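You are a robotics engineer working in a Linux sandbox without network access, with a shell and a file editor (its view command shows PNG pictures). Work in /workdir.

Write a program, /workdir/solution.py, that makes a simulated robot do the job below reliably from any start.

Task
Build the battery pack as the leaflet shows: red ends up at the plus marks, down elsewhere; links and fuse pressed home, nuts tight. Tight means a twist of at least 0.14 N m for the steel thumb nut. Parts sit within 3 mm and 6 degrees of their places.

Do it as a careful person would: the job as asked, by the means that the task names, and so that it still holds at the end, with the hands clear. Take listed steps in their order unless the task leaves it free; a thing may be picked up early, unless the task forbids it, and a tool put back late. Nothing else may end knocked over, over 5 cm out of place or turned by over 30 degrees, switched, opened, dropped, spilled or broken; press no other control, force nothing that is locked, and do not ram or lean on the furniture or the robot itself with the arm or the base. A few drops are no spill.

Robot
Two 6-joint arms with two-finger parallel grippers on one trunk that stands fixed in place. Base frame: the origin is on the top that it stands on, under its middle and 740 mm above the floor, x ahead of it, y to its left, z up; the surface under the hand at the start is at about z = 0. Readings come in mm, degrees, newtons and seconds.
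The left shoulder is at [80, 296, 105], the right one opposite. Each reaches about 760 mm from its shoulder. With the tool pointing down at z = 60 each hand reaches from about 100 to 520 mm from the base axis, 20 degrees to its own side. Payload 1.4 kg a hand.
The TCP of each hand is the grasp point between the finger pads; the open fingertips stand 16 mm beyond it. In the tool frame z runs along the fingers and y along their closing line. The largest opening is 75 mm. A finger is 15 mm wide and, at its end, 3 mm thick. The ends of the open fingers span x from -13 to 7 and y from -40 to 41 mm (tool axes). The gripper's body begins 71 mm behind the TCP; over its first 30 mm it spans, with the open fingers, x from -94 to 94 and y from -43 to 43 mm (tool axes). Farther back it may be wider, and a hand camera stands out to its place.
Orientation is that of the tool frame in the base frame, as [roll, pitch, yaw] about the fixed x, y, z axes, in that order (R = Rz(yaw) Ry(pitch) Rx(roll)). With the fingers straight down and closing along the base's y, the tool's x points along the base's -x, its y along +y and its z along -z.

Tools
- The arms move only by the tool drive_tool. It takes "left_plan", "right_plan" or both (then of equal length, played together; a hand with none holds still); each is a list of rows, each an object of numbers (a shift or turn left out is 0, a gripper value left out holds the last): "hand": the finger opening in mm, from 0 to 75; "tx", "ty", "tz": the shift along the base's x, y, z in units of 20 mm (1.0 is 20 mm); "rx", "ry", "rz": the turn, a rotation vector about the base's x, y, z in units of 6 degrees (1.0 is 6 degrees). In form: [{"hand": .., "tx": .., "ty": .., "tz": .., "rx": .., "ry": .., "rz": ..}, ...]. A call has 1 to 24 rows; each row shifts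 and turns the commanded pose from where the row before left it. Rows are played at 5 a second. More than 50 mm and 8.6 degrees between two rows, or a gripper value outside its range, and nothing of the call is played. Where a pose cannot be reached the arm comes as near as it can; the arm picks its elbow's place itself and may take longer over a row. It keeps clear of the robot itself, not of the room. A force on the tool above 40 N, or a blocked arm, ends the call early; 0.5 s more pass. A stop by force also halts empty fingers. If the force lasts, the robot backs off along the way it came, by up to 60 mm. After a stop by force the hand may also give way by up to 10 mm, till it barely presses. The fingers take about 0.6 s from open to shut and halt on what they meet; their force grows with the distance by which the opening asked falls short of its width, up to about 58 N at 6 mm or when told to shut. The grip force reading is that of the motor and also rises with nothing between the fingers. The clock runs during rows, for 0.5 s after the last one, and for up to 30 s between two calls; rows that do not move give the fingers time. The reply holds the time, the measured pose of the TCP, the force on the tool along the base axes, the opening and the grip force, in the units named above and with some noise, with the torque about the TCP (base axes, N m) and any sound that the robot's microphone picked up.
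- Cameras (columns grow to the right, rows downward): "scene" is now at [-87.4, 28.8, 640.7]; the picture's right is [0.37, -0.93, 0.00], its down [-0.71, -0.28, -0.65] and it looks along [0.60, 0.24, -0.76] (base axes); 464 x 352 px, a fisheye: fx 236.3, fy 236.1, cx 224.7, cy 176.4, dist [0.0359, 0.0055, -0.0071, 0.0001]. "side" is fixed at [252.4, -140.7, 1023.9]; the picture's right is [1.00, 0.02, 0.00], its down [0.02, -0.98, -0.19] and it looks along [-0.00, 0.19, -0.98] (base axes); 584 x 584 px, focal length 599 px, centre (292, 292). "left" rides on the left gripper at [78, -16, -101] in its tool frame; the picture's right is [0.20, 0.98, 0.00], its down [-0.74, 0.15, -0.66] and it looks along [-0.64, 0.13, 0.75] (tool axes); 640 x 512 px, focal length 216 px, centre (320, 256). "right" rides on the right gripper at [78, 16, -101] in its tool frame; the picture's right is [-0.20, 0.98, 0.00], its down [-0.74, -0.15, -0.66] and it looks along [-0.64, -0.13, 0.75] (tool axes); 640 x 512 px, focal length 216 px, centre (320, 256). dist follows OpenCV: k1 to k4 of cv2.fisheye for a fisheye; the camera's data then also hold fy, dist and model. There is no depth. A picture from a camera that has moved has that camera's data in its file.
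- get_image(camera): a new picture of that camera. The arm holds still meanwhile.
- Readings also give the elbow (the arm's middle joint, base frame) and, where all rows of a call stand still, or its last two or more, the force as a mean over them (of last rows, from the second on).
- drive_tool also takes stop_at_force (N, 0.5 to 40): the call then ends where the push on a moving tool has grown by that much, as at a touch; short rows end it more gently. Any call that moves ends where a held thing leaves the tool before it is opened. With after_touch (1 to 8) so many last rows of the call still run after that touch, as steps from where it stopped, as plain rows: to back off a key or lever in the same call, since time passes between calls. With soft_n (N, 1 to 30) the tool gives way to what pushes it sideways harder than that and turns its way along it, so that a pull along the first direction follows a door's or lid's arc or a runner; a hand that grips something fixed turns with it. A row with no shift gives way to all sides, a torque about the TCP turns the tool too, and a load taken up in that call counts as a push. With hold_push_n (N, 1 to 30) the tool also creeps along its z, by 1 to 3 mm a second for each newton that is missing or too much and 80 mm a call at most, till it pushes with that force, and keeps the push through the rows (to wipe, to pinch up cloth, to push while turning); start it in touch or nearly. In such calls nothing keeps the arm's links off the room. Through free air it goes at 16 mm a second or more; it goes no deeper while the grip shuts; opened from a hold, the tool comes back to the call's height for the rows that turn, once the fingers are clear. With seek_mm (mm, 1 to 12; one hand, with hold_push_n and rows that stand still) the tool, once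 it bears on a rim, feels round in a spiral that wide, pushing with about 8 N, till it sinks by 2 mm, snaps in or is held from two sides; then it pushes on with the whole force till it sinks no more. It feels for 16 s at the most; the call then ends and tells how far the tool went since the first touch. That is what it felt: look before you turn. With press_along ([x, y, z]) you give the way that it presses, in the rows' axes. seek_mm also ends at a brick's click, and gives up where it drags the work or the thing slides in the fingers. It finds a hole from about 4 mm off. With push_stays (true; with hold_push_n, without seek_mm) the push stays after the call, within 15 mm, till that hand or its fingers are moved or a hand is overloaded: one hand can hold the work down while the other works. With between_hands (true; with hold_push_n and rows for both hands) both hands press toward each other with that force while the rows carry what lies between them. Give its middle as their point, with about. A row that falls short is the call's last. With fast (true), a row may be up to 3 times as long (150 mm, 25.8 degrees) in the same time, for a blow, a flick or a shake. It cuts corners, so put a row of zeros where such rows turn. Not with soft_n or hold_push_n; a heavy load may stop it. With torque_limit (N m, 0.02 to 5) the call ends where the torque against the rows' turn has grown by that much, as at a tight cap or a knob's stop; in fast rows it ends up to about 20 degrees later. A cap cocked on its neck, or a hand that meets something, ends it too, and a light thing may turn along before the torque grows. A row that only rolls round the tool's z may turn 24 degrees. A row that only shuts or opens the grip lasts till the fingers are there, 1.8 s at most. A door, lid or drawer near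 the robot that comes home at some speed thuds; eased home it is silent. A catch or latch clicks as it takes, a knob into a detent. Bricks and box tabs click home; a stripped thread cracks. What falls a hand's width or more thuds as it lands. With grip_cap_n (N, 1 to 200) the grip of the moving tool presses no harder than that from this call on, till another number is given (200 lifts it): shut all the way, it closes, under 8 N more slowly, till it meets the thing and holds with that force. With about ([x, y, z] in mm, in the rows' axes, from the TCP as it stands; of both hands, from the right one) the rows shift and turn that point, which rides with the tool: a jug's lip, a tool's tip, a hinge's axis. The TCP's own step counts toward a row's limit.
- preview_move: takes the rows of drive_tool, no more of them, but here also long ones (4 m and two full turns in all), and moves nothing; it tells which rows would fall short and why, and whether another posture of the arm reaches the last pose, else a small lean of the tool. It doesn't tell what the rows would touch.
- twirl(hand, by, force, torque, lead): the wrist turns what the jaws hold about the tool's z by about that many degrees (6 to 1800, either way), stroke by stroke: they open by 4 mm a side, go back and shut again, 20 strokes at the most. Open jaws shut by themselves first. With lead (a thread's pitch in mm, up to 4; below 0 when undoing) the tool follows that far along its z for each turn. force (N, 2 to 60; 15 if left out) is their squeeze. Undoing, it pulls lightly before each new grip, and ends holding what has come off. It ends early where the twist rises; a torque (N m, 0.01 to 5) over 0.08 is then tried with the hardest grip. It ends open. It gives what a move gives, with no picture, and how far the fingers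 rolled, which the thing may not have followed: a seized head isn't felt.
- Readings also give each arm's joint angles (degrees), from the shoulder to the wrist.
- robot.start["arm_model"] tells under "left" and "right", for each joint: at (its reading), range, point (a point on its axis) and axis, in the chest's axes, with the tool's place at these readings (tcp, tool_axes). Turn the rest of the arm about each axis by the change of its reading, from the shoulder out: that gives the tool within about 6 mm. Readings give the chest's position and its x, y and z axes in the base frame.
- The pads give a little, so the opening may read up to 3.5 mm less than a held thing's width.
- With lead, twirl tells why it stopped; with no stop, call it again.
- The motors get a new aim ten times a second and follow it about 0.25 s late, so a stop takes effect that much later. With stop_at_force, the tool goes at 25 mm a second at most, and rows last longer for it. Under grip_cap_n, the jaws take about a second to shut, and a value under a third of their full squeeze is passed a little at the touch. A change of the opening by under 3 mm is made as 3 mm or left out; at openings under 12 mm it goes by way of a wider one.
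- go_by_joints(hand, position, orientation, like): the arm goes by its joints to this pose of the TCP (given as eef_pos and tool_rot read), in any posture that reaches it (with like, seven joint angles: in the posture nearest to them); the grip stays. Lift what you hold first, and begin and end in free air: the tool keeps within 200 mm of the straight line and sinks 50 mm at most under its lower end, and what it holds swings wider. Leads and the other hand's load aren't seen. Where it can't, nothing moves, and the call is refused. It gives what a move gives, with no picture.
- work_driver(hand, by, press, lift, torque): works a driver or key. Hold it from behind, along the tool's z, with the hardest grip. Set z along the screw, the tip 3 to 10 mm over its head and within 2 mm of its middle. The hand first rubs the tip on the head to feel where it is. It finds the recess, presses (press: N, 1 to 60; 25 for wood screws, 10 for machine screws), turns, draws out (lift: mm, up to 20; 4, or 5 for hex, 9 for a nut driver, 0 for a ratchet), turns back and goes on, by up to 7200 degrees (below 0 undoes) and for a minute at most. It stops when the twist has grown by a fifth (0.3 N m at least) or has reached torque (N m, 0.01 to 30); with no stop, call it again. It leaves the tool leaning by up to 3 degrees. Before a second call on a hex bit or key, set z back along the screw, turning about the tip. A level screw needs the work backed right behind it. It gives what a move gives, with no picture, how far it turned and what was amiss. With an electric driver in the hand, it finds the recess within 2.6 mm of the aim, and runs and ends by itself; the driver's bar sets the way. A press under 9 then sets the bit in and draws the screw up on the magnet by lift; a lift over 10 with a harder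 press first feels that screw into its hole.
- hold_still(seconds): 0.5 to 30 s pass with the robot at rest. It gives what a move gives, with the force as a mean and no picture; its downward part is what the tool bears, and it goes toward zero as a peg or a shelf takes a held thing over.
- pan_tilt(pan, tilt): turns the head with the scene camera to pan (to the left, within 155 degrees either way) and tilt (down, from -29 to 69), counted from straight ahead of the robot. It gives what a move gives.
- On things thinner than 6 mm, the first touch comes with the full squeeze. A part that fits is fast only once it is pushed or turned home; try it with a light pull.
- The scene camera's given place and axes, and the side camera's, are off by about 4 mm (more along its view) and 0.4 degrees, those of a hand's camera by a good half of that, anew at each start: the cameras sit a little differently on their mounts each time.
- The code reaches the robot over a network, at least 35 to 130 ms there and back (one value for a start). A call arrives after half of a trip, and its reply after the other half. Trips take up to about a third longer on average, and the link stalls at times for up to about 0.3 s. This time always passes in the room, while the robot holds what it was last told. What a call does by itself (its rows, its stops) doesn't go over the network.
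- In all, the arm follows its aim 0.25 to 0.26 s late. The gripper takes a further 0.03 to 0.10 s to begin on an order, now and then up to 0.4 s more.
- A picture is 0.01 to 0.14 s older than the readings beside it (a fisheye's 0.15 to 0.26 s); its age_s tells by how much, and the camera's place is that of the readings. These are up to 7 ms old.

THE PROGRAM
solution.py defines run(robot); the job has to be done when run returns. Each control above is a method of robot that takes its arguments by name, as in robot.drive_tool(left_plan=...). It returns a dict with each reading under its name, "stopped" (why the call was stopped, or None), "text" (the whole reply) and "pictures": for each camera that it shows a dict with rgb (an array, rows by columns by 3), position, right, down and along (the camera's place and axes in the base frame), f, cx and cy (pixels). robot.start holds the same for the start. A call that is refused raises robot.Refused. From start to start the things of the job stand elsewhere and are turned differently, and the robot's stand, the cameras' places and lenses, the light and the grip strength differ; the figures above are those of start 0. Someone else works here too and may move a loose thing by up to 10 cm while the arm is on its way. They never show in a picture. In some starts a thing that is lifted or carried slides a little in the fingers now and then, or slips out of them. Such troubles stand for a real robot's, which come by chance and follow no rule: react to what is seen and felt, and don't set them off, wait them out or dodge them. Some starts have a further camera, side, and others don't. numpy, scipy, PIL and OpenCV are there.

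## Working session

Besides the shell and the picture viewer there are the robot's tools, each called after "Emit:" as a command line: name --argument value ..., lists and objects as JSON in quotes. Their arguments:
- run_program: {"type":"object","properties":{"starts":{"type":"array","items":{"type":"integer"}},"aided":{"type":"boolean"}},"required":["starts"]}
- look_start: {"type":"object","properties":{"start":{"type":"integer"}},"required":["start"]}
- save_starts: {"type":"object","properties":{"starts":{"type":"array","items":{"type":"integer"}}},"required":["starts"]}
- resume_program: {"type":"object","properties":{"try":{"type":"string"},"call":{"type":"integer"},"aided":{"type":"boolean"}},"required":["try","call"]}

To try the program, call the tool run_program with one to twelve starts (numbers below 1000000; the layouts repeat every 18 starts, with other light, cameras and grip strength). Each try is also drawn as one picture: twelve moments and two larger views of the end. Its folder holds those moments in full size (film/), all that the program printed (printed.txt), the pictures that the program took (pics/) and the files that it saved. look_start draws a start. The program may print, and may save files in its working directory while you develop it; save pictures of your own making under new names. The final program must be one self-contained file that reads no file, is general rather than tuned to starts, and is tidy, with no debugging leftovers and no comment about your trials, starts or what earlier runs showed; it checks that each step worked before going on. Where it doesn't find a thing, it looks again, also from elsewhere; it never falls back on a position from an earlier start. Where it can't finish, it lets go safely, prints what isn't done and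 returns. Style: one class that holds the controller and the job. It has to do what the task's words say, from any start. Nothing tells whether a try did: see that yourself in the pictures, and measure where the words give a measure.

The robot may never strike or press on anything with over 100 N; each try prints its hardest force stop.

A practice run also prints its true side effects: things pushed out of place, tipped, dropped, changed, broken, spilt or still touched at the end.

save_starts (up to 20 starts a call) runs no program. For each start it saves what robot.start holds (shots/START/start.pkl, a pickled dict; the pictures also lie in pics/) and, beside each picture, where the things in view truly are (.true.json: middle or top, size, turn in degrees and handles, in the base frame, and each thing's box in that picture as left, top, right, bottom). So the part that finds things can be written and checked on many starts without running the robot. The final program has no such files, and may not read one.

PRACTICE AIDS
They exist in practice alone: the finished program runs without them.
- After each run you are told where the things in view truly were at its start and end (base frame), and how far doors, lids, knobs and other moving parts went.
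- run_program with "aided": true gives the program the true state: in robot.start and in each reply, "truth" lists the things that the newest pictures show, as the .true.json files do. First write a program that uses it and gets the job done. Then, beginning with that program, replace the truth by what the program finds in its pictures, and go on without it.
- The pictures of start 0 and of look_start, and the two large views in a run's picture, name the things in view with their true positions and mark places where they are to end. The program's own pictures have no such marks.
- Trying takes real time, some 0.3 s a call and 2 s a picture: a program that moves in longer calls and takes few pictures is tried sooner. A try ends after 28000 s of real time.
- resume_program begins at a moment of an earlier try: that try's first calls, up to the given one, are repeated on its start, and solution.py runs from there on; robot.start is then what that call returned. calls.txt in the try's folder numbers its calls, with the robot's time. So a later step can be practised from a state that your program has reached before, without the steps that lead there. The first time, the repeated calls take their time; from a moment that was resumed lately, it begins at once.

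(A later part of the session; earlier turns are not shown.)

```bash
cd /workdir && cat src/e1_motion.py src/e2_look.py
```

```text
class Setback(Exception):
    """A step did not go as planned; the part is looked for and tried anew."""


class Lost(Setback):
    """A part is not where it was thought to be."""

    def __init__(self, part, reason):
        super().__init__(reason)
        self.part = part


class PackBuilder:
    """Drives both arms, keeps a model of the table and builds the pack."""

    def __init__(self, robot):
        self.robot = robot
        self.random = np.random.default_rng(1)
        self.world = shift(320)
        self.arms = {hand: SimpleNamespace(
            flaws=np.zeros(len(FLAW_SPREAD)), flaw_cover=np.diag(FLAW_SPREAD ** 2), sightings=[], nudge=None,
            gains=[], part=None) for hand in HANDS}
        self.note(robot.start)
        for hand, arm in self.arms.items():
            arm.given_mount = inverse(arm.read) @ camera_frame(robot.start["pictures"][hand])
            arm.mount = arm.given_mount
        self.plus = PLUS_LAYOUT
        self.base = base_shape(self.plus)
        self.leaflet = shift(145) @ spin(y=14)
        self.parts, self.views, self.relays, self.surveyed = [], [], {}, False

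    # ------------------------------------------------------------ where the arms are

    def note(self, reply):
        """Takes the readings from a reply of the robot."""
        self.reply = reply
        for hand, arm in self.arms.items():
            rotation = Rotation.from_euler("xyz", reply[hand + "_tool_rot"], degrees=True).as_matrix()
            arm.read, arm.width = pose(reply[hand + "_eef_pos"], rotation), reply[hand + "_width"]
            arm.q = joints_for(hand, arm.read)
        return reply

    def nudge(self, hand, q):
        """What the last picture showed beyond the model of the arm; it fades as the arm moves on."""
        if self.arms[hand].nudge is None:
            return np.eye(4)
        there, miss = self.arms[hand].nudge
        return untwist(miss * np.exp(-np.sum((q - there) ** 2) / 35 ** 2))

    def tool(self, hand):
        """The true pose of the tool in the world."""
        arm = self.arms[hand]
        return inverse(self.world) @ flawed_chain(hand, arm.q, arm.flaws)[0] @ self.nudge(hand, arm.q)

    def postures(self, hand, tools):
        """The joint readings at which the model of the arm has these tool poses."""
        flaws = self.arms[hand].flaws
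        true = joints_for(hand, inverse(foot_flaw(hand, flaws)) @ self.world @ tools @ inverse(untwist(flaws[24:])))
        return true - joint_flaws(hand, true - joint_flaws(hand, true - flaws[:6], flaws), flaws)

    def posture(self, hand, tool):
        q = self.postures(hand, tool)
        if joint_room(q) < -1.5:
            raise Setback("the %s hand does not reach there" % hand)
        return self.postures(hand, tool @ inverse(self.nudge(hand, q)))

    # ------------------------------------------------------------ what is in the way

    def landmarks(self):
        return [(form, np.eye(4)) for form in [self.base] + FIXTURE]

    def scenery(self):
        fixed = [(form, np.eye(4)) for form in [TABLE] + FITTINGS + ROOM]
        return fixed + [(LEAFLET, self.leaflet), (STAND, inverse(self.world))]

    def resting(self, but=None):
        """The parts that no hand holds."""
        return [(part.form, part.frame) for part in self.parts if part is not but and part.hand is None]

    def obstacles(self, but=None):
        unseen = [] if self.surveyed else [(shape([box((-300, 200), 420, (0, 78), "mat", edges=False)]), np.eye(4))]
        return self.landmarks() + self.scenery() + self.resting(but) + unseen

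    def balls(self, hand, q, width, load=None):
        """Balls that fill the arm at postures (n, 6), with a load of (shape, pose in the tool)."""
        tool, centres, lines = flawed_chain(hand, q, self.arms[hand].flaws)
        local, radii = gripper_balls(hand, round(width))
        if load is not None:
            points = load[0].points[::len(load[0].points) // 60 + 1]
            local, radii = np.vstack([local, apply(load[1], points)]), np.r_[radii, np.full(len(points), 1.5)]
        points = np.concatenate([apply(tool, local), arm_balls(centres, lines)[:, 2:]], 1)
        return apply(inverse(self.world), points), np.r_[radii, ARM_RADII[2:]]

    def load(self, hand):
        part = self.arms[hand].part
        return None if part is None else (part.form, part.in_hand)

    def gaps(self, hand, q, width, bodies):
        """Clearance of the arm with its load, at postures (n, 6), from the bodies and the other arm."""
        other = self.arms[OTHER[hand]]
        centres, radii = self.balls(hand, q, width, self.load(hand))
        theirs, their_radii = self.balls(OTHER[hand], other.q[None], other.width, self.load(OTHER[hand]))
        gaps = clearance(centres, radii, bodies)
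        near = ball_gaps(centres[:, ::6], radii[::6], theirs[0, ::3], their_radii[::3]) < 130
        gaps[near] = np.minimum(gaps[near], ball_gaps(centres[near], radii, theirs[0], their_radii))
        return gaps

    # ------------------------------------------------------------ moving

    def drive(self, hand, rows, **options):
        """Plays rows with one hand; returns why the robot stopped them, if it did."""
        return self.note(self.robot.drive_tool(**{hand + "_plan": rows}, **options))["stopped"]

    def rows_through(self, hand, postures, pace):
        """Rows that lead through these postures by at most pace mm each."""
        rows, last = [], self.arms[hand].read
        for goal in chain(hand, np.array(postures))[0]:
            step = np.r_[goal[:3, 3] - last[:3, 3], angles(goal[:3, :3] @ last[:3, :3].T)]
            count = int(max(np.linalg.norm(step[:3]) / pace, np.linalg.norm(step[3:]) / min(8, pace / 2))) + 1
            rows += [dict(zip(("tx", "ty", "tz", "rx", "ry", "rz"), (step / count / np.repeat([20, 6], 3)).tolist()))
                     for _ in range(count)]
            last = goal
        return rows

    def follow(self, hand, postures, pace, width=None, **options):
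        rows = self.rows_through(hand, postures, pace)
        if width is not None:
            rows[0]["hand"] = float(width)
        for first in range(0, len(rows), 24):
            stopped = self.drive(hand, rows[first:first + 24], **options)
            if stopped:
                return stopped
        return None

    def steps(self, hand, start, goal, pace):
        """Postures on the straight line of the joints, about pace mm apart."""
        tools = chain(hand, np.linspace(start, goal, 7))[0]
        moves = twist(inverse(tools[:-1]) @ tools[1:])
        length = 6 * max(np.linalg.norm(moves[:, :3], axis=1).max(), 4 * np.linalg.norm(moves[:, 3:], axis=1).max())
        return np.linspace(start, goal, int(length / pace) + 2)[1:]

    def route(self, hand, goal, width):
        """Postures to pass on a way to the goal that keeps clear of everything."""
        start, bodies = self.arms[hand].q, self.obstacles()
        ends = np.array([start, goal])
        end_gaps, end_places = self.gaps(hand, ends, width, bodies), chain(hand, ends)[0][:, :3, 3]

        def clear(q):
            away = np.linalg.norm(chain(hand, q)[0][:, None, :3, 3] - end_places, axis=2)
            needed = np.minimum(margin, (end_gaps - 1.5 + margin * away / 110).min(1))
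            return (self.gaps(hand, q, width, bodies) >= needed) & (joint_room(q) >= min(1, joint_room(ends).min() - 0.5))

        def length(a, b):
            return np.linalg.norm((a - b) * (1, 1, 0.8, 0.6, 0.6, 0.4), axis=-1)

        def onward(here):
            for k, node in enumerate(nodes):
                yield (length(here, node) + 3, 1.5 * length(node, goal), k or None,
                       lambda node=node: node if clear(self.steps(hand, here, node, 9)).all() else None)

        middle = (start + goal) / 2
        lifts = [(0, -lift, bend * lift, tip * lift, 0, 0) for lift in (7, 15, 28) for bend, tip in ((0, 0), (-0.8, 1))]
        above = [joints_for(hand, moved(chain(hand, ends)[0], height * UP)) for height in (25, 60, 110)]
        for margin in (13, 9, 5):
            if clear(self.steps(hand, start, goal, 9)).all():
                return [goal]
            scatter = self.random.normal(size=(100, 6)) * (22, 20, 20, 25, 20, 25)
            nodes = np.vstack([q + lifts for q in (start, middle, goal)] + above + [
                PARKED, middle - (0, 20, 10, 0, 0, 0) + scatter[:60], start + scatter[60:80] / 2, goal + scatter[80:] / 2])
            nodes = nodes[joint_room(nodes) > 1]
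            nodes = np.vstack([goal, nodes[clear(nodes)]])
            found = cheapest(start, onward, 300)
            if found is not None:
                return found[1]
        raise Setback("no clear way for the %s hand" % hand)

    def travel(self, hand, goal, width=None):
        """Takes the arm through free air to a posture, slowly where that is tight, setting the opening on the way."""
        arm = self.arms[hand]
        if width is None and np.abs(goal - arm.q).max() < 1:
            return
        for stride in (3, 1):
            widest, path = max(arm.width, width or 0), []
            stops = [arm.q] + self.route(hand, goal, widest)
            for start, end in zip(stops, stops[1:]):
                steps = self.steps(hand, start, end, 12)
                tight = self.gaps(hand, steps, widest, self.obstacles()) < 12
                path += [*steps[tight | (np.arange(len(steps))[::-1] % stride == 0)], end]
            stopped = self.follow(hand, path, 45, width)
            if not stopped and np.abs(goal - arm.q).max() < 5:
                return
        raise Setback("the %s hand did not get through: %s" % (hand, stopped))

    def slide(self, hand, tool, pace=10, **options):
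        """Moves the tool along a straight line; returns why it was stopped, if it was."""
        start = self.tool(hand)
        count = int(apart(start, tool)[0] / 25) + 1
        path = [self.posture(hand, between(start, tool, (k + 1) / count)) for k in range(count)]
        return self.follow(hand, path, pace, **options)

    def settle(self, hand, tool, within=0.4, point=(0, 0, TIP)):
        """Nudges the tool, against the friction of the joints, until a point of it is in place."""
        for _ in range(7):
            now = self.tool(hand)
            if np.linalg.norm(apply(now, point) - apply(tool, point)) < within and apart(now, tool)[1] < 0.7:
                return None
            stopped = self.slide(hand, tool)
            if stopped:
                return stopped
        return None

    def park(self, hand):
        if np.abs(self.arms[hand].q - PARKED).max() > 4:
            self.travel(hand, PARKED)

    # ------------------------------------------------------------ taking pictures

    def find_fixture(self):
        """Finds the fixture with the head's camera; this sets the world frame."""
        for pan, tilt in ((0, 60), (-20, 55), (20, 55), (0, 45)):
            self.note(self.robot.pan_tilt(pan=pan, tilt=tilt))
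            picture = self.robot.get_image(camera="scene")["pictures"]["scene"]
            found = fixture_in(make_view(picture, camera_frame(picture)), self.landmarks())
            if found.score > 0.35:
                self.world = found.frame
                return
        raise Setback("the fixture is not in sight")

    def hand_bodies(self, hand):
        """A gripper and what it holds, as bodies in the world."""
        tool, part = self.tool(hand), self.arms[hand].part
        held = [] if part is None else [(part.form, tool @ part.in_hand)]
        return [(gripper_shape(round(self.arms[hand].width)), tool)] + held

    def look(self, hand):
        """Takes a picture and works out from the fixture in it where the hand truly is."""
        arm = self.arms[hand]
        picture = self.robot.get_image(camera=hand)["pictures"][hand]
        arm.read = camera_frame(picture) @ inverse(arm.given_mount)
        arm.q, arm.nudge = joints_for(hand, arm.read), None
        view = make_view(picture, np.eye(4))
        view.hand, view.gain = hand, np.median(arm.gains[-9:], axis=0) if arm.gains else np.full(3, 0.85)
        slopes = flaw_slopes(hand, arm.q[None], arm.flaws)[1][0]
        cover = slopes @ arm.flaw_cover @ slopes.T + doubt(0.8, 0.15)
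        others = self.scenery() + self.resting() + self.hand_bodies(OTHER[hand])
        found = register(view, self.tool(hand), arm.mount, self.hand_bodies(hand), self.landmarks(), others, cover)
        view.cover, view.sure = found.cover, found.sure
        if found.sure:
            arm.gains.append(view.gain)
            view.gain = steady_gain(view.gain, arm.gains)
            arm.sightings.append((arm.q, self.world @ found.frame, inverse(found.cover + doubt(0.35, 0.07))))
            arm.flaws, arm.flaw_cover = fit_flaws(hand, arm.sightings[-150:], arm.flaws)
            arm.nudge = arm.q, twist(inverse(self.tool(hand)) @ found.frame)
        view.tool, view.width = self.tool(hand), arm.width
        view.frame, view.own = view.tool @ arm.mount, self.hand_bodies(hand)
        return view

    def viewpoint(self, hand, point, distance, unlike=(), width=OPEN):
        """A posture from which the camera sees the point, unlike the given directions; or None."""
        arm, cameras, ways = self.arms[hand], [], []
        aim = pose(rotation=axes(arm.mount[:3, :3].T @ (-0.3, 0, 1), (1, 0, 0)))
        for heading, lean, roll in itertools.product(range(0, 360, 30), (12, 30, 48), range(0, 360, 30)):
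            way = turn((0, 0, heading)) @ turn((0, lean, 0)) @ UP
            cameras.append(pose(point + distance * way, axes(-way, (1, 0, 0))) @ spin(z=roll))
            ways.append(way)
        q, ways = self.postures(hand, np.array(cameras) @ inverse(arm.mount @ aim)), np.array(ways)
        cost = np.linalg.norm(q - arm.q, axis=1) / 60 + np.abs(q[:, 5]) / 60 + np.abs(q[:, 4] - 90) / 50 - 2 * ways[:, 2]
        for other in unlike:
            cost += 4 * np.exp(-np.sum((ways - other) ** 2, axis=1) / 0.45 ** 2)
        order = [k for k in np.argsort(cost) if joint_room(q[k]) > 4]
        bodies = self.obstacles()
        for first in range(0, len(order), 20):
            some = order[first:first + 20]
            hidden = trace(bodies[:len(bodies) - (not self.surveyed)], point, ways[some])[0]
            good = (self.gaps(hand, q[some], width, bodies) > 15) & ((hidden > distance) | (hidden < 12))
            if good.any():
                return q[some[good.argmax()]]
        return None

    def look_at(self, hand, point, distance, unlike=()):
        """Goes to see a point, from farther off if need be; returns the view or None."""
        width = None if self.arms[hand].part or self.arms[hand].width > OPEN - 3 else OPEN
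        for extra in (0, 50, 110, 190):
            goal = self.viewpoint(hand, np.array(point, float), distance + extra, unlike, width or self.arms[hand].width)
            if goal is not None:
                self.travel(hand, goal, width)
                return self.look(hand)
        return None

    def outlooks(self, hand, spots):
        """Free postures of a hand over the table, and how well its camera sees each spot from them."""
        arm, other, count = self.arms[hand], self.arms[OTHER[hand]], 2500
        places = self.random.uniform((-290, -440, 105), (200, 440, 190), (count, 3))
        leans = self.random.normal(size=(count, 3)) * (17, 17, 0)
        tools = np.array([pose(at, turn(lean) @ turn((0, 180, 0)) @ turn((0, 0, self.random.uniform(-180, 180))))
                          for at, lean in zip(places, leans)])
        q, bodies = self.postures(hand, tools), self.obstacles()
        good = np.flatnonzero(joint_room(q) > 4)[:300]
        good = good[self.gaps(hand, q[good], OPEN, bodies) > 15]
        balls, radii = self.balls(hand, q[good], OPEN)
        theirs, their_radii = self.balls(OTHER[hand], other.q[None], other.width)
        qualities, screens = [], self.scenery()[1:] + self.resting()
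        for tool, own in zip(tools[good], balls):
            camera = tool @ arm.mount
            ranges, rays = np.linalg.norm(spots - camera[:3, 3], axis=1), unit(spots - camera[:3, 3])
            local = rays @ camera[:3, :3]
            quality = np.clip((380 - ranges) / 170, 0, 1) * np.clip(-2.2 * rays[:, 2] - 0.7, 0, 1)
            quality *= (np.abs(local[:, :2]) < local[:, 2:] * (1.25, 1.0)).all(1)
            some = np.flatnonzero(quality)
            centres, sizes = np.vstack([own, theirs[0]]) - camera[:3, 3], np.r_[radii, their_radii] + 3
            along = rays[some] @ centres.T
            hidden = (along > sizes) & (along < ranges[some, None]) & ((centres ** 2).sum(1) - along ** 2 < sizes ** 2)
            quality[some] *= ~hidden.any(1) & (trace(screens, camera[:3, 3], rays[some])[0] > ranges[some] - 15)
            qualities.append(quality)
        return q[good], np.reshape(qualities, (len(good), len(spots)))

    def survey(self, count, about=None):
        """So many pictures that together show the workplace best, or the part of it about a point."""
        spots = grid((300, 21), (480, 33), 0) + (0, 0, 15)
        spots = spots[[self.free_place(spot + (0, 0, 110)) for spot in spots]]
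        if about is None:
            interest = 1 / (1 + (distance_to(FIXTURE[0], spots) / 150) ** 4)
        else:
            interest = np.exp(-np.sum((spots - about)[:, :2] ** 2, axis=1) / 130 ** 2)
        for hand in HANDS:
            self.park(hand)
        offers = {hand: self.outlooks(hand, spots) for hand in HANDS}
        chosen, seen, views = {hand: [] for hand in HANDS}, np.zeros(len(spots)), []
        for _ in range(count):
            gains = {hand: np.r_[offers[hand][1] @ (interest * 0.45 ** seen), 0] for hand in HANDS}
            hand = max(HANDS, key=lambda hand: gains[hand].max())
            if gains[hand].max() > 0:
                q, quality = (column[gains[hand].argmax()] for column in offers[hand])
                chosen[hand].append((q, quality @ (distance_to(self.base, spots) < 100)))
                seen += quality
                quality[:] = 0
        for hand, arm in self.arms.items():
            for width in itertools.islice(itertools.cycle((OPEN, 44, OPEN, 20)), len(chosen[hand])):
                costs = [np.linalg.norm(q - arm.q) - 20 * landmarks * (not arm.sightings) for q, landmarks in chosen[hand]]
                with contextlib.suppress(Setback):
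                    self.travel(hand, chosen[hand].pop(int(np.argmin(costs)))[0], OPEN if self.surveyed else width)
                    views.append(self.look(hand))
            self.park(hand)
        return views

    def calibrate(self, hand, views):
        """Finds from the fingers in these views how the camera truly sits on the gripper."""
        arm = self.arms[hand]
        views = [view for view in views if view.hand == hand]
        mount = fit_mount(views, moved(arm.mount, arm.flaws[24:27]))
        change, arm.mount, arm.nudge = arm.mount @ inverse(mount), mount, None
        arm.sightings = [(q, tool @ change, weight) for q, tool, weight in arm.sightings]
        arm.flaws, arm.flaw_cover = fit_flaws(hand, arm.sightings, arm.flaws)
        for view in views:
            view.own = [(form, frame @ change) for form, frame in view.own]
            view.gain = steady_gain(view.gain, arm.gains + [view.gain])

    def free_place(self, point):
        """Whether a loose part can be at this point: before the leaflet and inside nothing known."""
        local = apply(inverse(self.leaflet), point)
        behind = local[0] > 0 and abs(local[1]) < 215
        return not behind and clearance(point[None, None], np.zeros(1), self.obstacles())[0] > 0.8

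    def detect(self, views, kinds):
        """Adds the parts that are missing from the model and that these views show."""
        for kind in kinds:
            missing = NEEDED[kind] - sum(part.kind == kind for part in self.parts)
            if missing > 0:
                bodies = self.landmarks()[:1] + self.landmarks()[2:] + [(form, np.eye(4)) for form in FITTINGS] + self.resting()
                others = self.landmarks() + self.scenery() + self.resting()
                for fit in search(kind, views, bodies, others, self.free_place, missing, self.random):
                    self.parts.append(SimpleNamespace(kind=kind, form=SHAPES[kind], frame=fit.frame, flat=fit.flat,
                                                      score=fit.merit, hand=None, place=None, setbacks=0))
```

```bash
cd /workdir && cat src/e3_plan.py src/e4_handle.py src/e5_job.py
```

```text
    # ------------------------------------------------------------ planning how to take and place a part

    def stances(self, kind, frames, ways, most_lean=62, most_skew=38):
        """Where either tool would be, within its reach, to hold a part at these poses in these ways."""
        tools = symmetries(kind)[:, None] @ np.array([way.tool for way in ways])
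        rises = frames[:, 2, :3] @ tools[:, :, :3, 1:3]
        turned, way, place = np.nonzero((rises[..., 1] < -np.cos(np.radians(most_lean)))
                                        & (np.abs(rises[..., 0]) < np.sin(np.radians(most_skew))))
        tools = frames[place] @ tools[turned, way]
        lean, skew = np.degrees(np.arccos(np.clip(-tools[:, 2, 2], -1, 1))), np.degrees(np.arcsin(tools[:, 2, 1]))
        cost = np.array([each.cost / 2 for each in ways])[way] + 0.6 * (lean / 45) ** 2 + (skew / 18) ** 2
        room = np.array([joint_room(joints_for(hand, self.world @ tools)) for hand in HANDS])
        gap = floor_gap(tools)
        hand, k = np.nonzero((room > 0) & (gap > 2))
        return SimpleNamespace(place=place[k], hand=hand, way=way[k], tool=tools[k], hold=hand * len(ways) + way[k],
                               cost=cost[k] + 4 / (room[hand, k] + 3) + 3 / gap[k])

    def tightness(self, stances, some, ways, gap, rise, part):
        """What it costs that the ways straight down to some stances are tight; infinite where they are blocked."""
        floors = [(TABLE, np.eye(4)), (FIXTURE[0], np.eye(4))]
        bodies = [body for body in self.obstacles(part) if body[0] is not TABLE and body[0] is not FIXTURE[0]]
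        costs, widths = np.full(len(some), np.inf), np.array([way.width for way in ways])[stances.way[some]]
        for side, width in set(zip(stances.hand[some], widths)):
            group = np.flatnonzero((stances.hand[some] == side) & (widths == width))
            hand, tools = HANDS[side], stances.tool[some[group]]
            q = np.array([self.postures(hand, moved(tools, height * UP)) for height in (0, rise / 4, rise / 2, rise)])
            room, least = joint_room(q).min(0), np.full(len(group), 6.0)
            for level, opening in ((0, gap), (0, 0), (1, gap), (2, gap), (3, gap)):
                live = np.flatnonzero((room > 2) & (least > 0.5))
                if len(live):
                    centres, radii = self.balls(hand, q[level, live], width + opening)
                    radii = radii + 3 * (radii > 12)
                    least[live] = np.minimum(least[live], clearance(centres, radii, bodies, 6.0))
                    least[live] *= level > 0 or clearance(centres, radii, floors, 1.0) > 0.3
            good = (room > 2) & (least > 0.5)
            costs[group[good]] = 1.5 / (least[good] + 0.5) + 3 / room[good]
        return costs

    def open_stances(self, part, frames, ways, gap, rise, most_lean=62):
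        found = self.stances(part.kind, frames, ways, most_lean)
        found.cost += self.tightness(found, np.arange(len(found.cost)), ways, gap, rise, part)
        return found

    def relay_stances(self, kind):
        if kind not in self.relays:
            self.relays[kind] = self.stances(kind, relay_poses(kind).frames, grips(kind), most_skew=7)
        return SimpleNamespace(**{**vars(self.relays[kind]), "cost": self.relays[kind].cost.copy()})

    def plan(self, parts, goals):
        """The next move on the cheapest way of one of these parts to one of the goals, or None.

        A part is put down and gripped anew, twice at most, where no one grip leads to a goal. For
        parts that lie about the move is a pick; for a part in the hand it is where to put it.
        """
        held, kind = parts[0] if parts[0].hand else None, parts[0].kind
        ways, spots, fitting = grips(kind), relay_poses(kind), FITS[kind]
        frames = np.array([goal.frame for goal in goals])
        ends = self.open_stances(parts[0], frames, ways, RELEASE_GAP, fitting.rise, fitting.lean)
        tables = [(self.relay_stances(kind), ways)]
        if held:
            own = [SimpleNamespace(tool=inverse(held.in_hand), width=held.grip.width, cost=0.0)]
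            starts = [self.open_stances(held, frames, own, RELEASE_GAP, fitting.rise, fitting.lean),
                      self.stances(kind, spots.frames, own, most_skew=7)]
            tables.append((starts[1], own))
            for start in starts:
                start.cost[start.hand != HANDS.index(held.hand)] = np.inf
        else:
            starts = [self.open_stances(part, squared_up(kind, part.frame)[None], ways, PICK_GAP, HOVER) for part in parts]
            for part, start in zip(parts, starts):
                start.cost += 1.5 * part.setbacks + part.setbacks * self.random.random(len(start.cost))
        relays, tested = tables[0][0], np.zeros(len(spots.falls), bool)
        tolls = RELAY_COST + (spots.falls != np.arange(len(tested)))
        for _ in range(200):
            # onward[n] is the cost from each hold to a goal by n relays; leaving[n] that from each relay pose.
            onward, leaving = [least_by(ends.hold, ends.cost, 2 * len(ways))], []
            for _ in range(2):
                leaving.append(least_by(relays.place, relays.cost + onward[-1][relays.hold], len(tested))[spots.falls] + tolls)
                onward.append(least_by(relays.hold, relays.cost + leaving[-1][relays.place], 2 * len(ways)))
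            if held:
                totals = [starts[0].cost[None], starts[1].cost + np.array(leaving)[:, starts[1].place]]
            else:
                totals = [start.cost + np.array(onward)[:, start.hold] for start in starts]
            best = int(np.argmin([total.min(initial=np.inf) for total in totals]))
            if not np.isfinite(totals[best].min(initial=np.inf)):
                return None
            left, k = np.unravel_index(totals[best].argmin(), totals[best].shape)
            start, stops = starts[best], []
            hold, first = start.hold[k], start.place[k] if held and best else None
            for n in reversed(range(left + (first is not None))):
                stop = first if first is not None and not stops else relays.place[
                    np.argmin(np.where(relays.hold == hold, relays.cost + leaving[n][relays.place], np.inf))]
                stops += [stop, spots.falls[stop]]
                hold = relays.hold[np.argmin(np.where(relays.place == stops[-1], relays.cost + onward[n][relays.hold], np.inf))]
            if tested[stops].all():
                return SimpleNamespace(part=held or parts[best], hand=HANDS[start.hand[k]], tool=start.tool[k],
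                                       grip=None if held else ways[start.way[k]], cost=totals[best].min(),
                                       goal=goals[start.place[k]] if held and not best else None,
                                       rest=spots.frames[stops[1]] if stops else None)
            self.test_relay(held or parts[best], next(stop for stop in stops if not tested[stop]), tables, tested)
        return None

    def test_relay(self, part, stop, tables, tested):
        """Adds to the stances at a relay pose what the things about it cost."""
        bodies = self.resting(part) + self.scenery()[1:]
        points = apply(relay_poses(part.kind).frames[stop], part.form.points[::5])
        free = clearance(points[None], np.zeros(len(points)), bodies)[0] > 14
        for stances, ways in tables:
            some = np.flatnonzero((stances.place == stop) & np.isfinite(stances.cost))
            stances.cost[some] += self.tightness(stances, some, ways, PICK_GAP, HOVER, part) - 0.4 if free else np.inf
        tested[stop] = True

    # ------------------------------------------------------------ keeping track of parts

    def surroundings(self, part, hand):
        return self.landmarks() + self.scenery() + self.resting(part) + self.hand_bodies(OTHER[hand])

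    def sight(self, part, view, slack=4.0):
        """Fits a resting part anew to a fresh view; returns how it moved, or None if it is not there."""
        others, frame = self.surroundings(part, view.hand), part.frame
        cover = level_doubt(frame, slack, 0.25, 0.25, 2 * slack) if part.flat else level_doubt(frame, slack, 0.6, 2, slack)
        for spans in ((4, 3, 2, 2), (9, 7, 5, 3, 2, 2)):
            found = align([view], [(part.form, frame)], others, frame, cover, spans)
            merit = (found.score + overlap(part.kind, found.frame, [view], others)) / 2
            if merit > 0.7 * min(part.score, 0.8):
                part.frame = found.frame
                return found.frame @ inverse(frame)
        return None

    def follow_load(self, hand, view, way, slack, swing):
        """Fits the part in a hand to that hand's view; it may have slid along a way and swung between the pads."""
        part, tool = self.arms[hand].part, view.tool
        view.own, way = view.own[:1], tool[:3, :3].T @ way * (1, 0, 1)
        cover = doubt(0.25, 0.2, 0.25, 0.3, swing, 0.3)
        cover[:3, :3] += slack ** 2 * np.outer(way, way)
        frame, others = tool @ part.in_hand, self.surroundings(part, hand)
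        found = align([view], [(part.form, frame)], others, frame, carry_cover(cover, pose(-PAD_MIDDLE) @ part.in_hand), (5, 3, 2, 2))
        found.overlap = overlap(part.kind, found.frame, [view], others)
        part.in_hand = inverse(tool) @ found.frame
        return found

    def check_hold(self, hand):
        """Raises a setback if the hand has lost its part."""
        arm = self.arms[hand]
        part = arm.part
        if not -4.5 < arm.width - part.grip.width < 2:
            part.frame, part.hand, arm.part = self.tool(hand) @ part.in_hand, None, None
            raise Lost(part, "the %s is not in the %s hand" % (part.kind, hand))

    def look_with_load(self, hand):
        self.check_hold(hand)
        self.follow_load(hand, self.look(hand), -UP, 2.0, 3.0)

    def close_views(self, point, count):
        views = []
        for hand in sorted(HANDS, key=lambda hand: abs(apply(self.world, point)[1] - ARM_FOOT[hand][1])):
            with contextlib.suppress(Setback):
                self.park(OTHER[hand])
                while len(views) < count:
                    view = self.look_at(hand, point, 150, [unit(view.frame[:3, 3] - point) for view in views])
                    if view is None:
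                        break
                    views.append(view)
            if len(views) == count:
                break
        return views

    def missing(self):
        return [kind for kind in NEEDED if sum(part.kind == kind for part in self.parts) < NEEDED[kind]]

    def find_again(self, part):
        """Forgets where a part was and looks for it there, then about there, then everywhere."""
        point = apply(part.frame, middle_of(part.form))
        point[2] = min(point[2], 40 if distance_to(self.base, point[None] * (1, 1, 0))[0] > 15 else 100)
        views = self.close_views(point, 3)
        self.parts, count = [other for other in self.parts if other is not part], len(self.parts)
        for more in (0, 8, 20):
            views += self.survey(more, point if more < 20 else None) if more else []
            self.detect(views, [part.kind])
            if len(self.parts) >= count:
                self.parts[-1].setbacks = part.setbacks
                return

    # ------------------------------------------------------------ taking and leaving parts

    def set_width(self, hand, width):
        self.drive(hand, [{"hand": float(min(width, OPEN))}])

    def lift(self, hand, height):
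        for share in (1, 0.6, 0.3):
            with contextlib.suppress(Setback):
                return self.slide(hand, moved(self.tool(hand), share * height * UP), 14)

    def pick(self, move):
        """Comes down on a part from above, aiming by the hand's camera, and lifts it."""
        hand, part, arm, tool = move.hand, move.part, self.arms[move.hand], move.tool
        self.park(OTHER[hand])
        self.travel(hand, self.posture(hand, moved(tool, HOVER * UP)), min(OPEN, move.grip.width + PICK_GAP))
        for height in (12, 0, 0):
            change = self.sight(part, self.look(hand))
            if change is None:
                raise Lost(part, "the %s is not where it was" % part.kind)
            tool = change @ tool
            if np.any(np.greater(apart(tool, move.tool), (7, 12))):
                raise Setback("the %s lies a little elsewhere" % part.kind)
            if height:
                self.settle(hand, moved(tool, HOVER * UP), 1.5)
            stopped = self.slide(hand, moved(tool, height * UP)) or self.settle(hand, moved(tool, height * UP), 0.7)
            if stopped:
                raise Setback("the way down to the %s is blocked" % part.kind)
        self.set_width(hand, 0)
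        offset = twist(inverse(self.tool(hand)) @ tool) * (1, 0, 1, 0, 1, 0)
        arm.part, part.hand, part.grip, part.in_hand = part, hand, move.grip, untwist(offset) @ inverse(move.grip.tool)
        self.check_hold(hand)
        self.follow_load(hand, self.look(hand), np.cross(tool[:3, 1], UP), 1.0, 0.7)
        self.lift(hand, HOVER)
        self.look_with_load(hand)

    def let_go(self, hand, gap, rise):
        arm = self.arms[hand]
        part = arm.part
        part.frame, part.hand, arm.part = self.tool(hand) @ part.in_hand, None, None
        self.set_width(hand, part.grip.width + gap)
        self.lift(hand, rise)

    def bring_over(self, hand, frame, heights):
        """Carries the part in a hand to a height over a pose, then down by stages, watching how it is held."""
        part = self.arms[hand].part
        self.travel(hand, self.posture(hand, moved(frame @ inverse(part.in_hand), heights[0] * UP)))
        for height in heights[1:]:
            self.look_with_load(hand)
            aim = moved(frame @ inverse(part.in_hand), height * UP)
            self.slide(hand, aim)
            self.settle(hand, aim, 0.4, apply(part.in_hand, (0, 0, 0)))

    def put_down(self, move):
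        """Leaves the part in a hand on the table, to be gripped anew."""
        hand, part = move.hand, move.part
        frame = move.tool @ part.in_hand
        self.bring_over(hand, frame, (HOVER, 5))
        self.look_with_load(hand)
        self.slide(hand, moved(frame @ inverse(part.in_hand), -0.7 * UP), 3)
        self.let_go(hand, PICK_GAP, HOVER)
        part.frame, part.flat, part.score = move.rest, True, 0.8
        if self.sight(part, self.look(hand), 6) is None:
            raise Lost(part, "the %s did not stay where it was put" % part.kind)

    def fit_in(self, move):
        """Feels the part in a hand into its place, pushes it home and lets go."""
        hand, part, fitting = move.hand, move.part, FITS[move.part.kind]
        frame = move.tool @ part.in_hand
        self.bring_over(hand, frame, (fitting.rise, fitting.entry + 3, fitting.entry + 2))
        self.drive(hand, [{}] * 2, seek_mm=4, hold_push_n=fitting.push, press_along=[0, 0, -1])
        self.look_with_load(hand)
        if part.kind == "nut":
            self.tighten(hand)
        self.let_go(hand, RELEASE_GAP, fitting.rise)
        part.frame, part.place, move.goal.part = frame, move.goal, part
        self.look(hand)

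    def tighten(self, hand):
        for _ in range(4):
            self.note(self.robot.twirl(hand=hand, by=1800, force=20, torque=0.2, lead=0.8))

    # ------------------------------------------------------------ the job

    def prepare(self):
        """Finds the fixture, calibrates both hands and finds the parts."""
        self.find_fixture()
        views = self.survey(20)
        for hand in HANDS:
            self.calibrate(hand, views)
        leaflet = leaflet_in(views)
        self.leaflet, self.surveyed = self.leaflet if leaflet is None else leaflet, True
        self.detect(views, LOOKS)
        self.stages = self.leaflet_steps()

    def leaflet_steps(self):
        """The steps of the leaflet: a name, a kind of part and the places that it goes to."""
        upright = [shift(x, y, SEAT_FLOOR) for (x, y), plus in zip(SEATS, self.plus) if plus]
        inverted = [shift(x, y, SEAT_FLOOR + 65) @ UPSIDE_DOWN for (x, y), plus in zip(SEATS, self.plus) if not plus]
        stages = [("cells, red end up", "cell", upright), ("cells, red end down", "cell", inverted),
                  ("cell holder", "holder", [shift(z=SHOULDER)]),
                  ("links", "link", [shift(0, y, SHOULDER + 8) for y in ROWS]),
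                  ("spacers", "spacer", [shift(0, y, SHOULDER + 8) for y in STUDS]),
                  ("board", "board", [shift(z=SHOULDER + 22)]),
                  ("nuts", "nut", [shift(0, y, SHOULDER + 23.6) for y in STUDS]),
                  ("fuse", "fuse", [shift(0, FUSE_Y, SHOULDER + 31.6) @ spin(z=90)])]
        return [SimpleNamespace(name=name, kind=kind, goals=[SimpleNamespace(frame=frame, part=None) for frame in frames])
                for name, kind, frames in stages]

    def advance(self, kind, goals):
        """Makes one move toward filling one of these goals."""
        parts = [part for part in self.parts if part.kind == kind and part.place is None]
        if not parts:
            self.detect(self.survey(20), [kind])
            return
        parts = [part for part in parts if part.hand] or parts
        move = self.plan(parts, goals)
        if move is None:
            raise Lost(parts[0], "no way to handle the %s" % kind)
        if move.grip is not None:
            self.pick(move)
        elif move.goal is None:
            self.put_down(move)
        else:
            self.fit_in(move)

    def assemble(self):
        for stage in self.stages:
            for _ in range(12 * len(stage.goals)):
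                goals = [goal for goal in stage.goals if goal.part is None]
                if not goals:
                    break
                try:
                    self.advance(stage.kind, goals)
                except Lost as trouble:
                    print(trouble)
                    self.find_again(trouble.part)
                except Setback as trouble:
                    print(trouble)
        for hand in HANDS:
            self.park(hand)
```

```bash
cd /workdir && cat build.py devlog.py devjob.py lk.py; for f in tails/all.py tails/one.py; do echo "--- $f"; cat $f; done; cat t17.py
```

```text
import glob,sys
core=''.join(open(f).read() for f in sorted(glob.glob('/workdir/src/[a-z]*_*.py'),key=lambda f:(f.split('/')[-1][0],f.split('/')[-1][1]!='_',f)))
open('/workdir/core.py','w').write(core)
if len(sys.argv)>1: open('/workdir/solution.py','w').write(core+(open(f'/workdir/tails/{sys.argv[1]}.py').read() if sys.argv[1]!='final' else ''))
import pickle,time,sys,os,contextlib,traceback
import numpy as np
class Tap:
    """wraps robot: counts calls, logs replies"""
    def __init__(s,robot): s._r=robot; s.start=robot.start; s.Refused=robot.Refused; s.n=0; s.t=0; s.npic=0; s.real=0
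    def __getattr__(s,name):
        f=getattr(s._r,name)
        def call(**k):
            t=time.time(); r=f(**k); s.n+=1; s.real+=time.time()-t; s.t=r.get('time',s.t); s.npic+=name=='get_image'; s.last=r
            for line in r.get('text','').split('\n'):
                if name!='get_image' and line.strip() and not line.startswith(('time','left_','right_','chest','head','left joints allow','right joints allow','stops so far')): print('   [%d %s]'%(s.n,name),line[:330])
            return r
        return call
def pack(v):
    import copy
    v=copy.copy(v); v.image=v.image.astype(np.uint8); return v
def logged(fn):
    def run(robot):
        with open('out.txt','w',buffering=1) as f, contextlib.redirect_stdout(f):
            np.set_printoptions(suppress=True,precision=2,linewidth=200); tap=Tap(robot)
            try: fn(tap)
            except Exception: traceback.print_exc(file=f); print('CRASH',traceback.format_exc()[-300:],file=sys.__stdout__)
        print('calls',tap.n,'pics',tap.npic,'sim %.0f cpu %.0f wait %.0f'%(tap.t,time.process_time(),tap.real))
    return run
"""dev instrumentation: logging, checkpoints (ck/N.pkl), view metadata (looks.pkl)"""
from devlog import *
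import copy,json
def instrument(G,b,tap):
    np_=np; B=G['PackBuilder']; twist,inverse,apart=G['twist'],G['inverse'],G['apart']
    os.makedirs('ck',exist_ok=True); looks=open('looks.pkl','ab')
    f1=lambda a: '['+' '.join('%.1f'%x for x in np.ravel(a))+']'
    tilt=lambda T: int(round(np.degrees(np.arccos(np.clip(-T[2,2],-1,1)))*np.sign(-T[2,0]+1e-3)))
    def wrap(name,fn):
        orig=getattr(B,name); setattr(B,name,lambda self,*a,**k: fn(orig,self,*a,**k))
    st=dict(depth=0)
    def advance(o,self,*a):
        state={k:v for k,v in vars(self).items() if k not in('robot','relays','reply')}
        pickle.dump(state,open('ck/%d.pkl'%tap.n,'wb')); print('== call',tap.n,'t=%.0f'%tap.t,a[0],len(a[1]),'cpu %.0f'%time.process_time())
        return o(self,*a)
    def plan(o,self,parts,goals,*a,**k):
        t=time.process_time(); m=o(self,parts,goals,*a,**k)
        print(' plan %.1fs'%(time.process_time()-t),None if m is None else (m.hand,'pick' if m.grip else 'relay' if m.goal is None else 'place','tilt',tilt(m.tool),f1(m.tool[:3,3]),'cost %.1f'%m.cost,m.grip and 'w%.0f'%m.grip.width)); return m
    def look(o,self,hand):
        before=self.tool(hand); v=o(self,hand); v.pic=tap.npic
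        m=copy.copy(v); m.image=None; m.n=tap.n; ids={id(f):k for k,f in G['SHAPES'].items()}
        m.own=[]; part=self.arms[hand].part; m.held=part and (part.kind,part.in_hand); m.parts=[(p.kind,p.frame) for p in self.parts if p.hand is None]; m.other=(self.tool(G['OTHER'][hand]),self.arms[G['OTHER'][hand]].width)
        pickle.dump(m,looks); looks.flush()
        if self.surveyed: print('  look',tap.npic,hand[0],'sure' if v.sure else 'UNSURE','%.2f/%d'%st['reg'],f1(twist(inverse(before)@v.tool)),'tcp',f1(v.tool[:3,3]))
        return v
    reg=G['register']
    def register(*a):
        f=reg(*a); st['reg']=(f.score,f.count); return f
    G['register']=register
    al=G['align']
    def align(*a):
        f=al(*a); st['al']=f; return f
    G['align']=align
    ov=G['overlap']
    def overlap(*a):
        f=ov(*a); st['ov']=f; return f
    G['overlap']=overlap
    def sight(o,self,part,view,*a,**k):
        old=part.frame; r=o(self,part,view,*a,**k); f=st['al']
        print('   sight',part.kind,'OK' if r is not None else 'NO','e%.2f/%d o%.2f'%(f.score,f.count,st['ov']),'moved',f1(f.frame[:3,3]-old[:3,3]),'%.1fdeg'%apart(old,f.frame)[1]); return r
    def follow_load(o,self,hand,*a,**k):
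        part=self.arms[hand].part; old=part.in_hand; r=o(self,hand,*a,**k); f=st['al']; P=G['pose'](G['PAD_MIDDLE']); W=self.tool(hand)@part.in_hand
        print('   load e%.2f/%d o%.2f'%(f.score,f.count,st['ov']),'slip',f1(twist(inverse(P)@part.in_hand@inverse(old)@P)),'w%.1f'%self.arms[hand].width,'at',f1(W[:3,3]),'z',f1(W[:3,2]*57.3)); return r
    def settle(o,self,hand,tool,*a,**k):
        n=tap.n; e0=self.tool(hand)[:3,3]-tool[:3,3]; r=o(self,hand,tool,*a,**k)
        if tap.n>n: print('   settle',tap.n-n,f1(e0),'->',f1(self.tool(hand)[:3,3]-tool[:3,3]),'%.1fdeg'%apart(self.tool(hand),tool)[1])
        return r
    def drive(o,self,hand,rows,**k):
        t=tap.t; p=self.tool(hand)[:3,3]; r=o(self,hand,rows,**k)
        if k or (len(rows)<3 and 'hand' in rows[0]): print('   drive',tap.n,k,rows[0].get('hand'),'%.1fs'%(tap.t-t),'went',f1(self.tool(hand)[:3,3]-p),'F',f1(self.reply[hand+'_ft_force']),'w%.1f'%self.arms[hand].width,'g%.0f'%self.reply[hand+'_finger_force'])
        return r
    def detect(o,self,views,kinds):
        n=len(self.parts); t=time.process_time(); o(self,views,kinds)
        print(' detect %d views %.0fs'%(len(views),time.process_time()-t),' '.join('%s%s%.2f%s'%(p.kind[:2],f1(p.frame[:3,3].round()).replace('.0',''),p.score,'' if p.flat else 't') for p in self.parts[n:]))
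    for n,f in list(locals().items()):
        if n in('advance','plan','look','sight','follow_load','settle','drive','detect'): wrap(n,f)
def job(G,robot,tweak=None):
    b=G['PackBuilder'].__new__(G['PackBuilder'])
    if robot.start['time']>1:
        path=open('/workdir/resume.txt').read().strip(); vars(b).update(pickle.load(open(path,'rb'))); b.robot=robot; b.relays={}; b.note(robot.start)
        robot.n=int(os.path.basename(path)[:-4]); robot.t=robot.start['time']
        for p in b.parts: p.form=G['SHAPES'][p.kind]
        instrument(G,b,robot)
    else:
        b.__init__(robot); instrument(G,b,robot); b.prepare()
    if tweak: tweak(b)
    b.assemble()
"""python lk.py run_dir pic pic ... : crops of looks with model overlay -> v/tmp.png"""
from dev import *
import sys
def looks(d):
    out={}
    f=open(glob.glob(f'/workdir/runs/{d}*')[0]+'/looks.pkl','rb')
    while True:
        try: v=pickle.load(f)
        except EOFError: return out
        out[v.pic]=v
def get(d,k,cache={}):
    if d not in cache: cache[d]=looks(d)
    v=cache[d][k]; D=glob.glob(f'/workdir/runs/{d}*')[0]
    v.image=np.array(Image.open([f for f in sorted(glob.glob(f'{D}/pics/*.png'),key=lambda f:int(os.path.basename(f).split('_')[0])) if '/000_' not in f][k-1]).convert('RGB')).astype(np.float32)
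    v.own=[(gripper_shape(round(v.width)),v.tool)]; v.bodies=[(SHAPES[a],f) for a,f in v.parts]
    v.load=[(SHAPES[v.held[0]],v.tool@v.held[1])] if v.held else []
    v.marks=[(f,np.eye(4)) for f in [base_shape(PLUS_LAYOUT)]+FIXTURE]; v.table=[(TABLE,np.eye(4))]+[(f,np.eye(4)) for f in FITTINGS]
    return v
def draw(v,crop=None,k=2):
    im=up(show(v,.8),k); e=seen_edges(v,v.marks+v.bodies+v.load,v.table)
    for p in pixels(v,e.points): cv2.circle(im,(int((p[0]+.5)*k),int((p[1]+.5)*k)),1,(0,255,0),-1)
    if crop:
        c=pixels(v,apply(v.tool,(0,0,18))); x,y=(int(np.clip(a-crop,0,m-2*crop)*k) for a,m in zip(c,(640,512))); im=im[y:y+2*crop*k,x:x+2*crop*k]
    im=np.ascontiguousarray(im); cv2.putText(im,str(v.pic),(3,14),0,.5,(255,255,0),1); return im
if __name__=='__main__':
    crop=int(os.environ.get('C',100)); k=int(os.environ.get('Z',2))
    ims=[draw(get(sys.argv[1],int(a)),crop,k) for a in sys.argv[2:]]
    save('tmp',mosaic(ims,min(len(ims),int(os.environ.get('COLS',3)))))
--- tails/all.py

import sys; sys.path.insert(0,'/workdir')
from devjob import *
@logged
def run(robot): job(globals(),robot)
--- tails/one.py

import sys; sys.path.insert(0,'/workdir')
from devjob import *
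def tweak(b):
    for s in b.stages:
        if s.kind in('cell','link'): s.goals=s.goals[:1]
@logged
def run(robot): job(globals(),robot,tweak)
from dev import *
import sys
def goals_for():
    G=lambda f: SimpleNamespace(frame=f)
    return [('cell',[G(shift(x,y,SEAT_FLOOR)) for (x,y),p in zip(SEATS,PLUS_LAYOUT) if p]),('cell',[G(shift(x,y,SEAT_FLOOR+65)@UPSIDE_DOWN) for (x,y),p in zip(SEATS,PLUS_LAYOUT) if not p]),
     ('holder',[G(shift(z=73))]),('link',[G(shift(0,y,81)) for y in ROWS]),('spacer',[G(shift(0,y,81)) for y in STUDS]),('board',[G(shift(z=95))]),('nut',[G(shift(0,y,96.6)) for y in STUDS]),('fuse',[G(shift(0,FUSE_Y,104.6)@spin(z=90))])]
tilt=lambda T: int(round(np.degrees(np.arccos(np.clip(-T[2,2],-1,1)))*np.sign(-T[2,0]+1e-3)))
for n in [int(a) for a in sys.argv[1:]]:
    b=loaded(n); b.parts,b.leaflet=pickle.load(open(f'v/parts{n}.pkl','rb')); s=str(n); t=time.time(); tmax=0
    for kind,goals in goals_for():
        s+=' |'+kind[:2]
        while goals:
            loose=[p for p in b.parts if p.kind==kind and p.place is None]; s+=' '
            for k in range(4):
                t1=time.time(); m=b.plan(loose,goals); tmax=max(tmax,time.time()-t1)
                if m is None: s+='NONE'; p=loose[0]; g=goals[0]; break
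                p=m.part; p.hand=m.hand; p.grip=m.grip; p.in_hand=inverse(m.grip.tool); m2=b.plan([p],goals); p.hand=None
                if m2 is None: s+='NONE2'; g=goals[0]; break
                s+='%s%d>%d'%(m.hand[0].upper(),tilt(m.tool),tilt(m2.tool)); p.frame=m2.rest if m2.goal is None else m2.goal.frame; g=m2.goal; loose=[p]
                if g: break
            g=g or goals[0]; p.frame=g.frame; p.place=g; goals.remove(g) if 0 else goals.pop([id(x) for x in goals].index(id(g)))
    print(s,'%.0fs max %.1f'%(time.time()-t,tmax))
```

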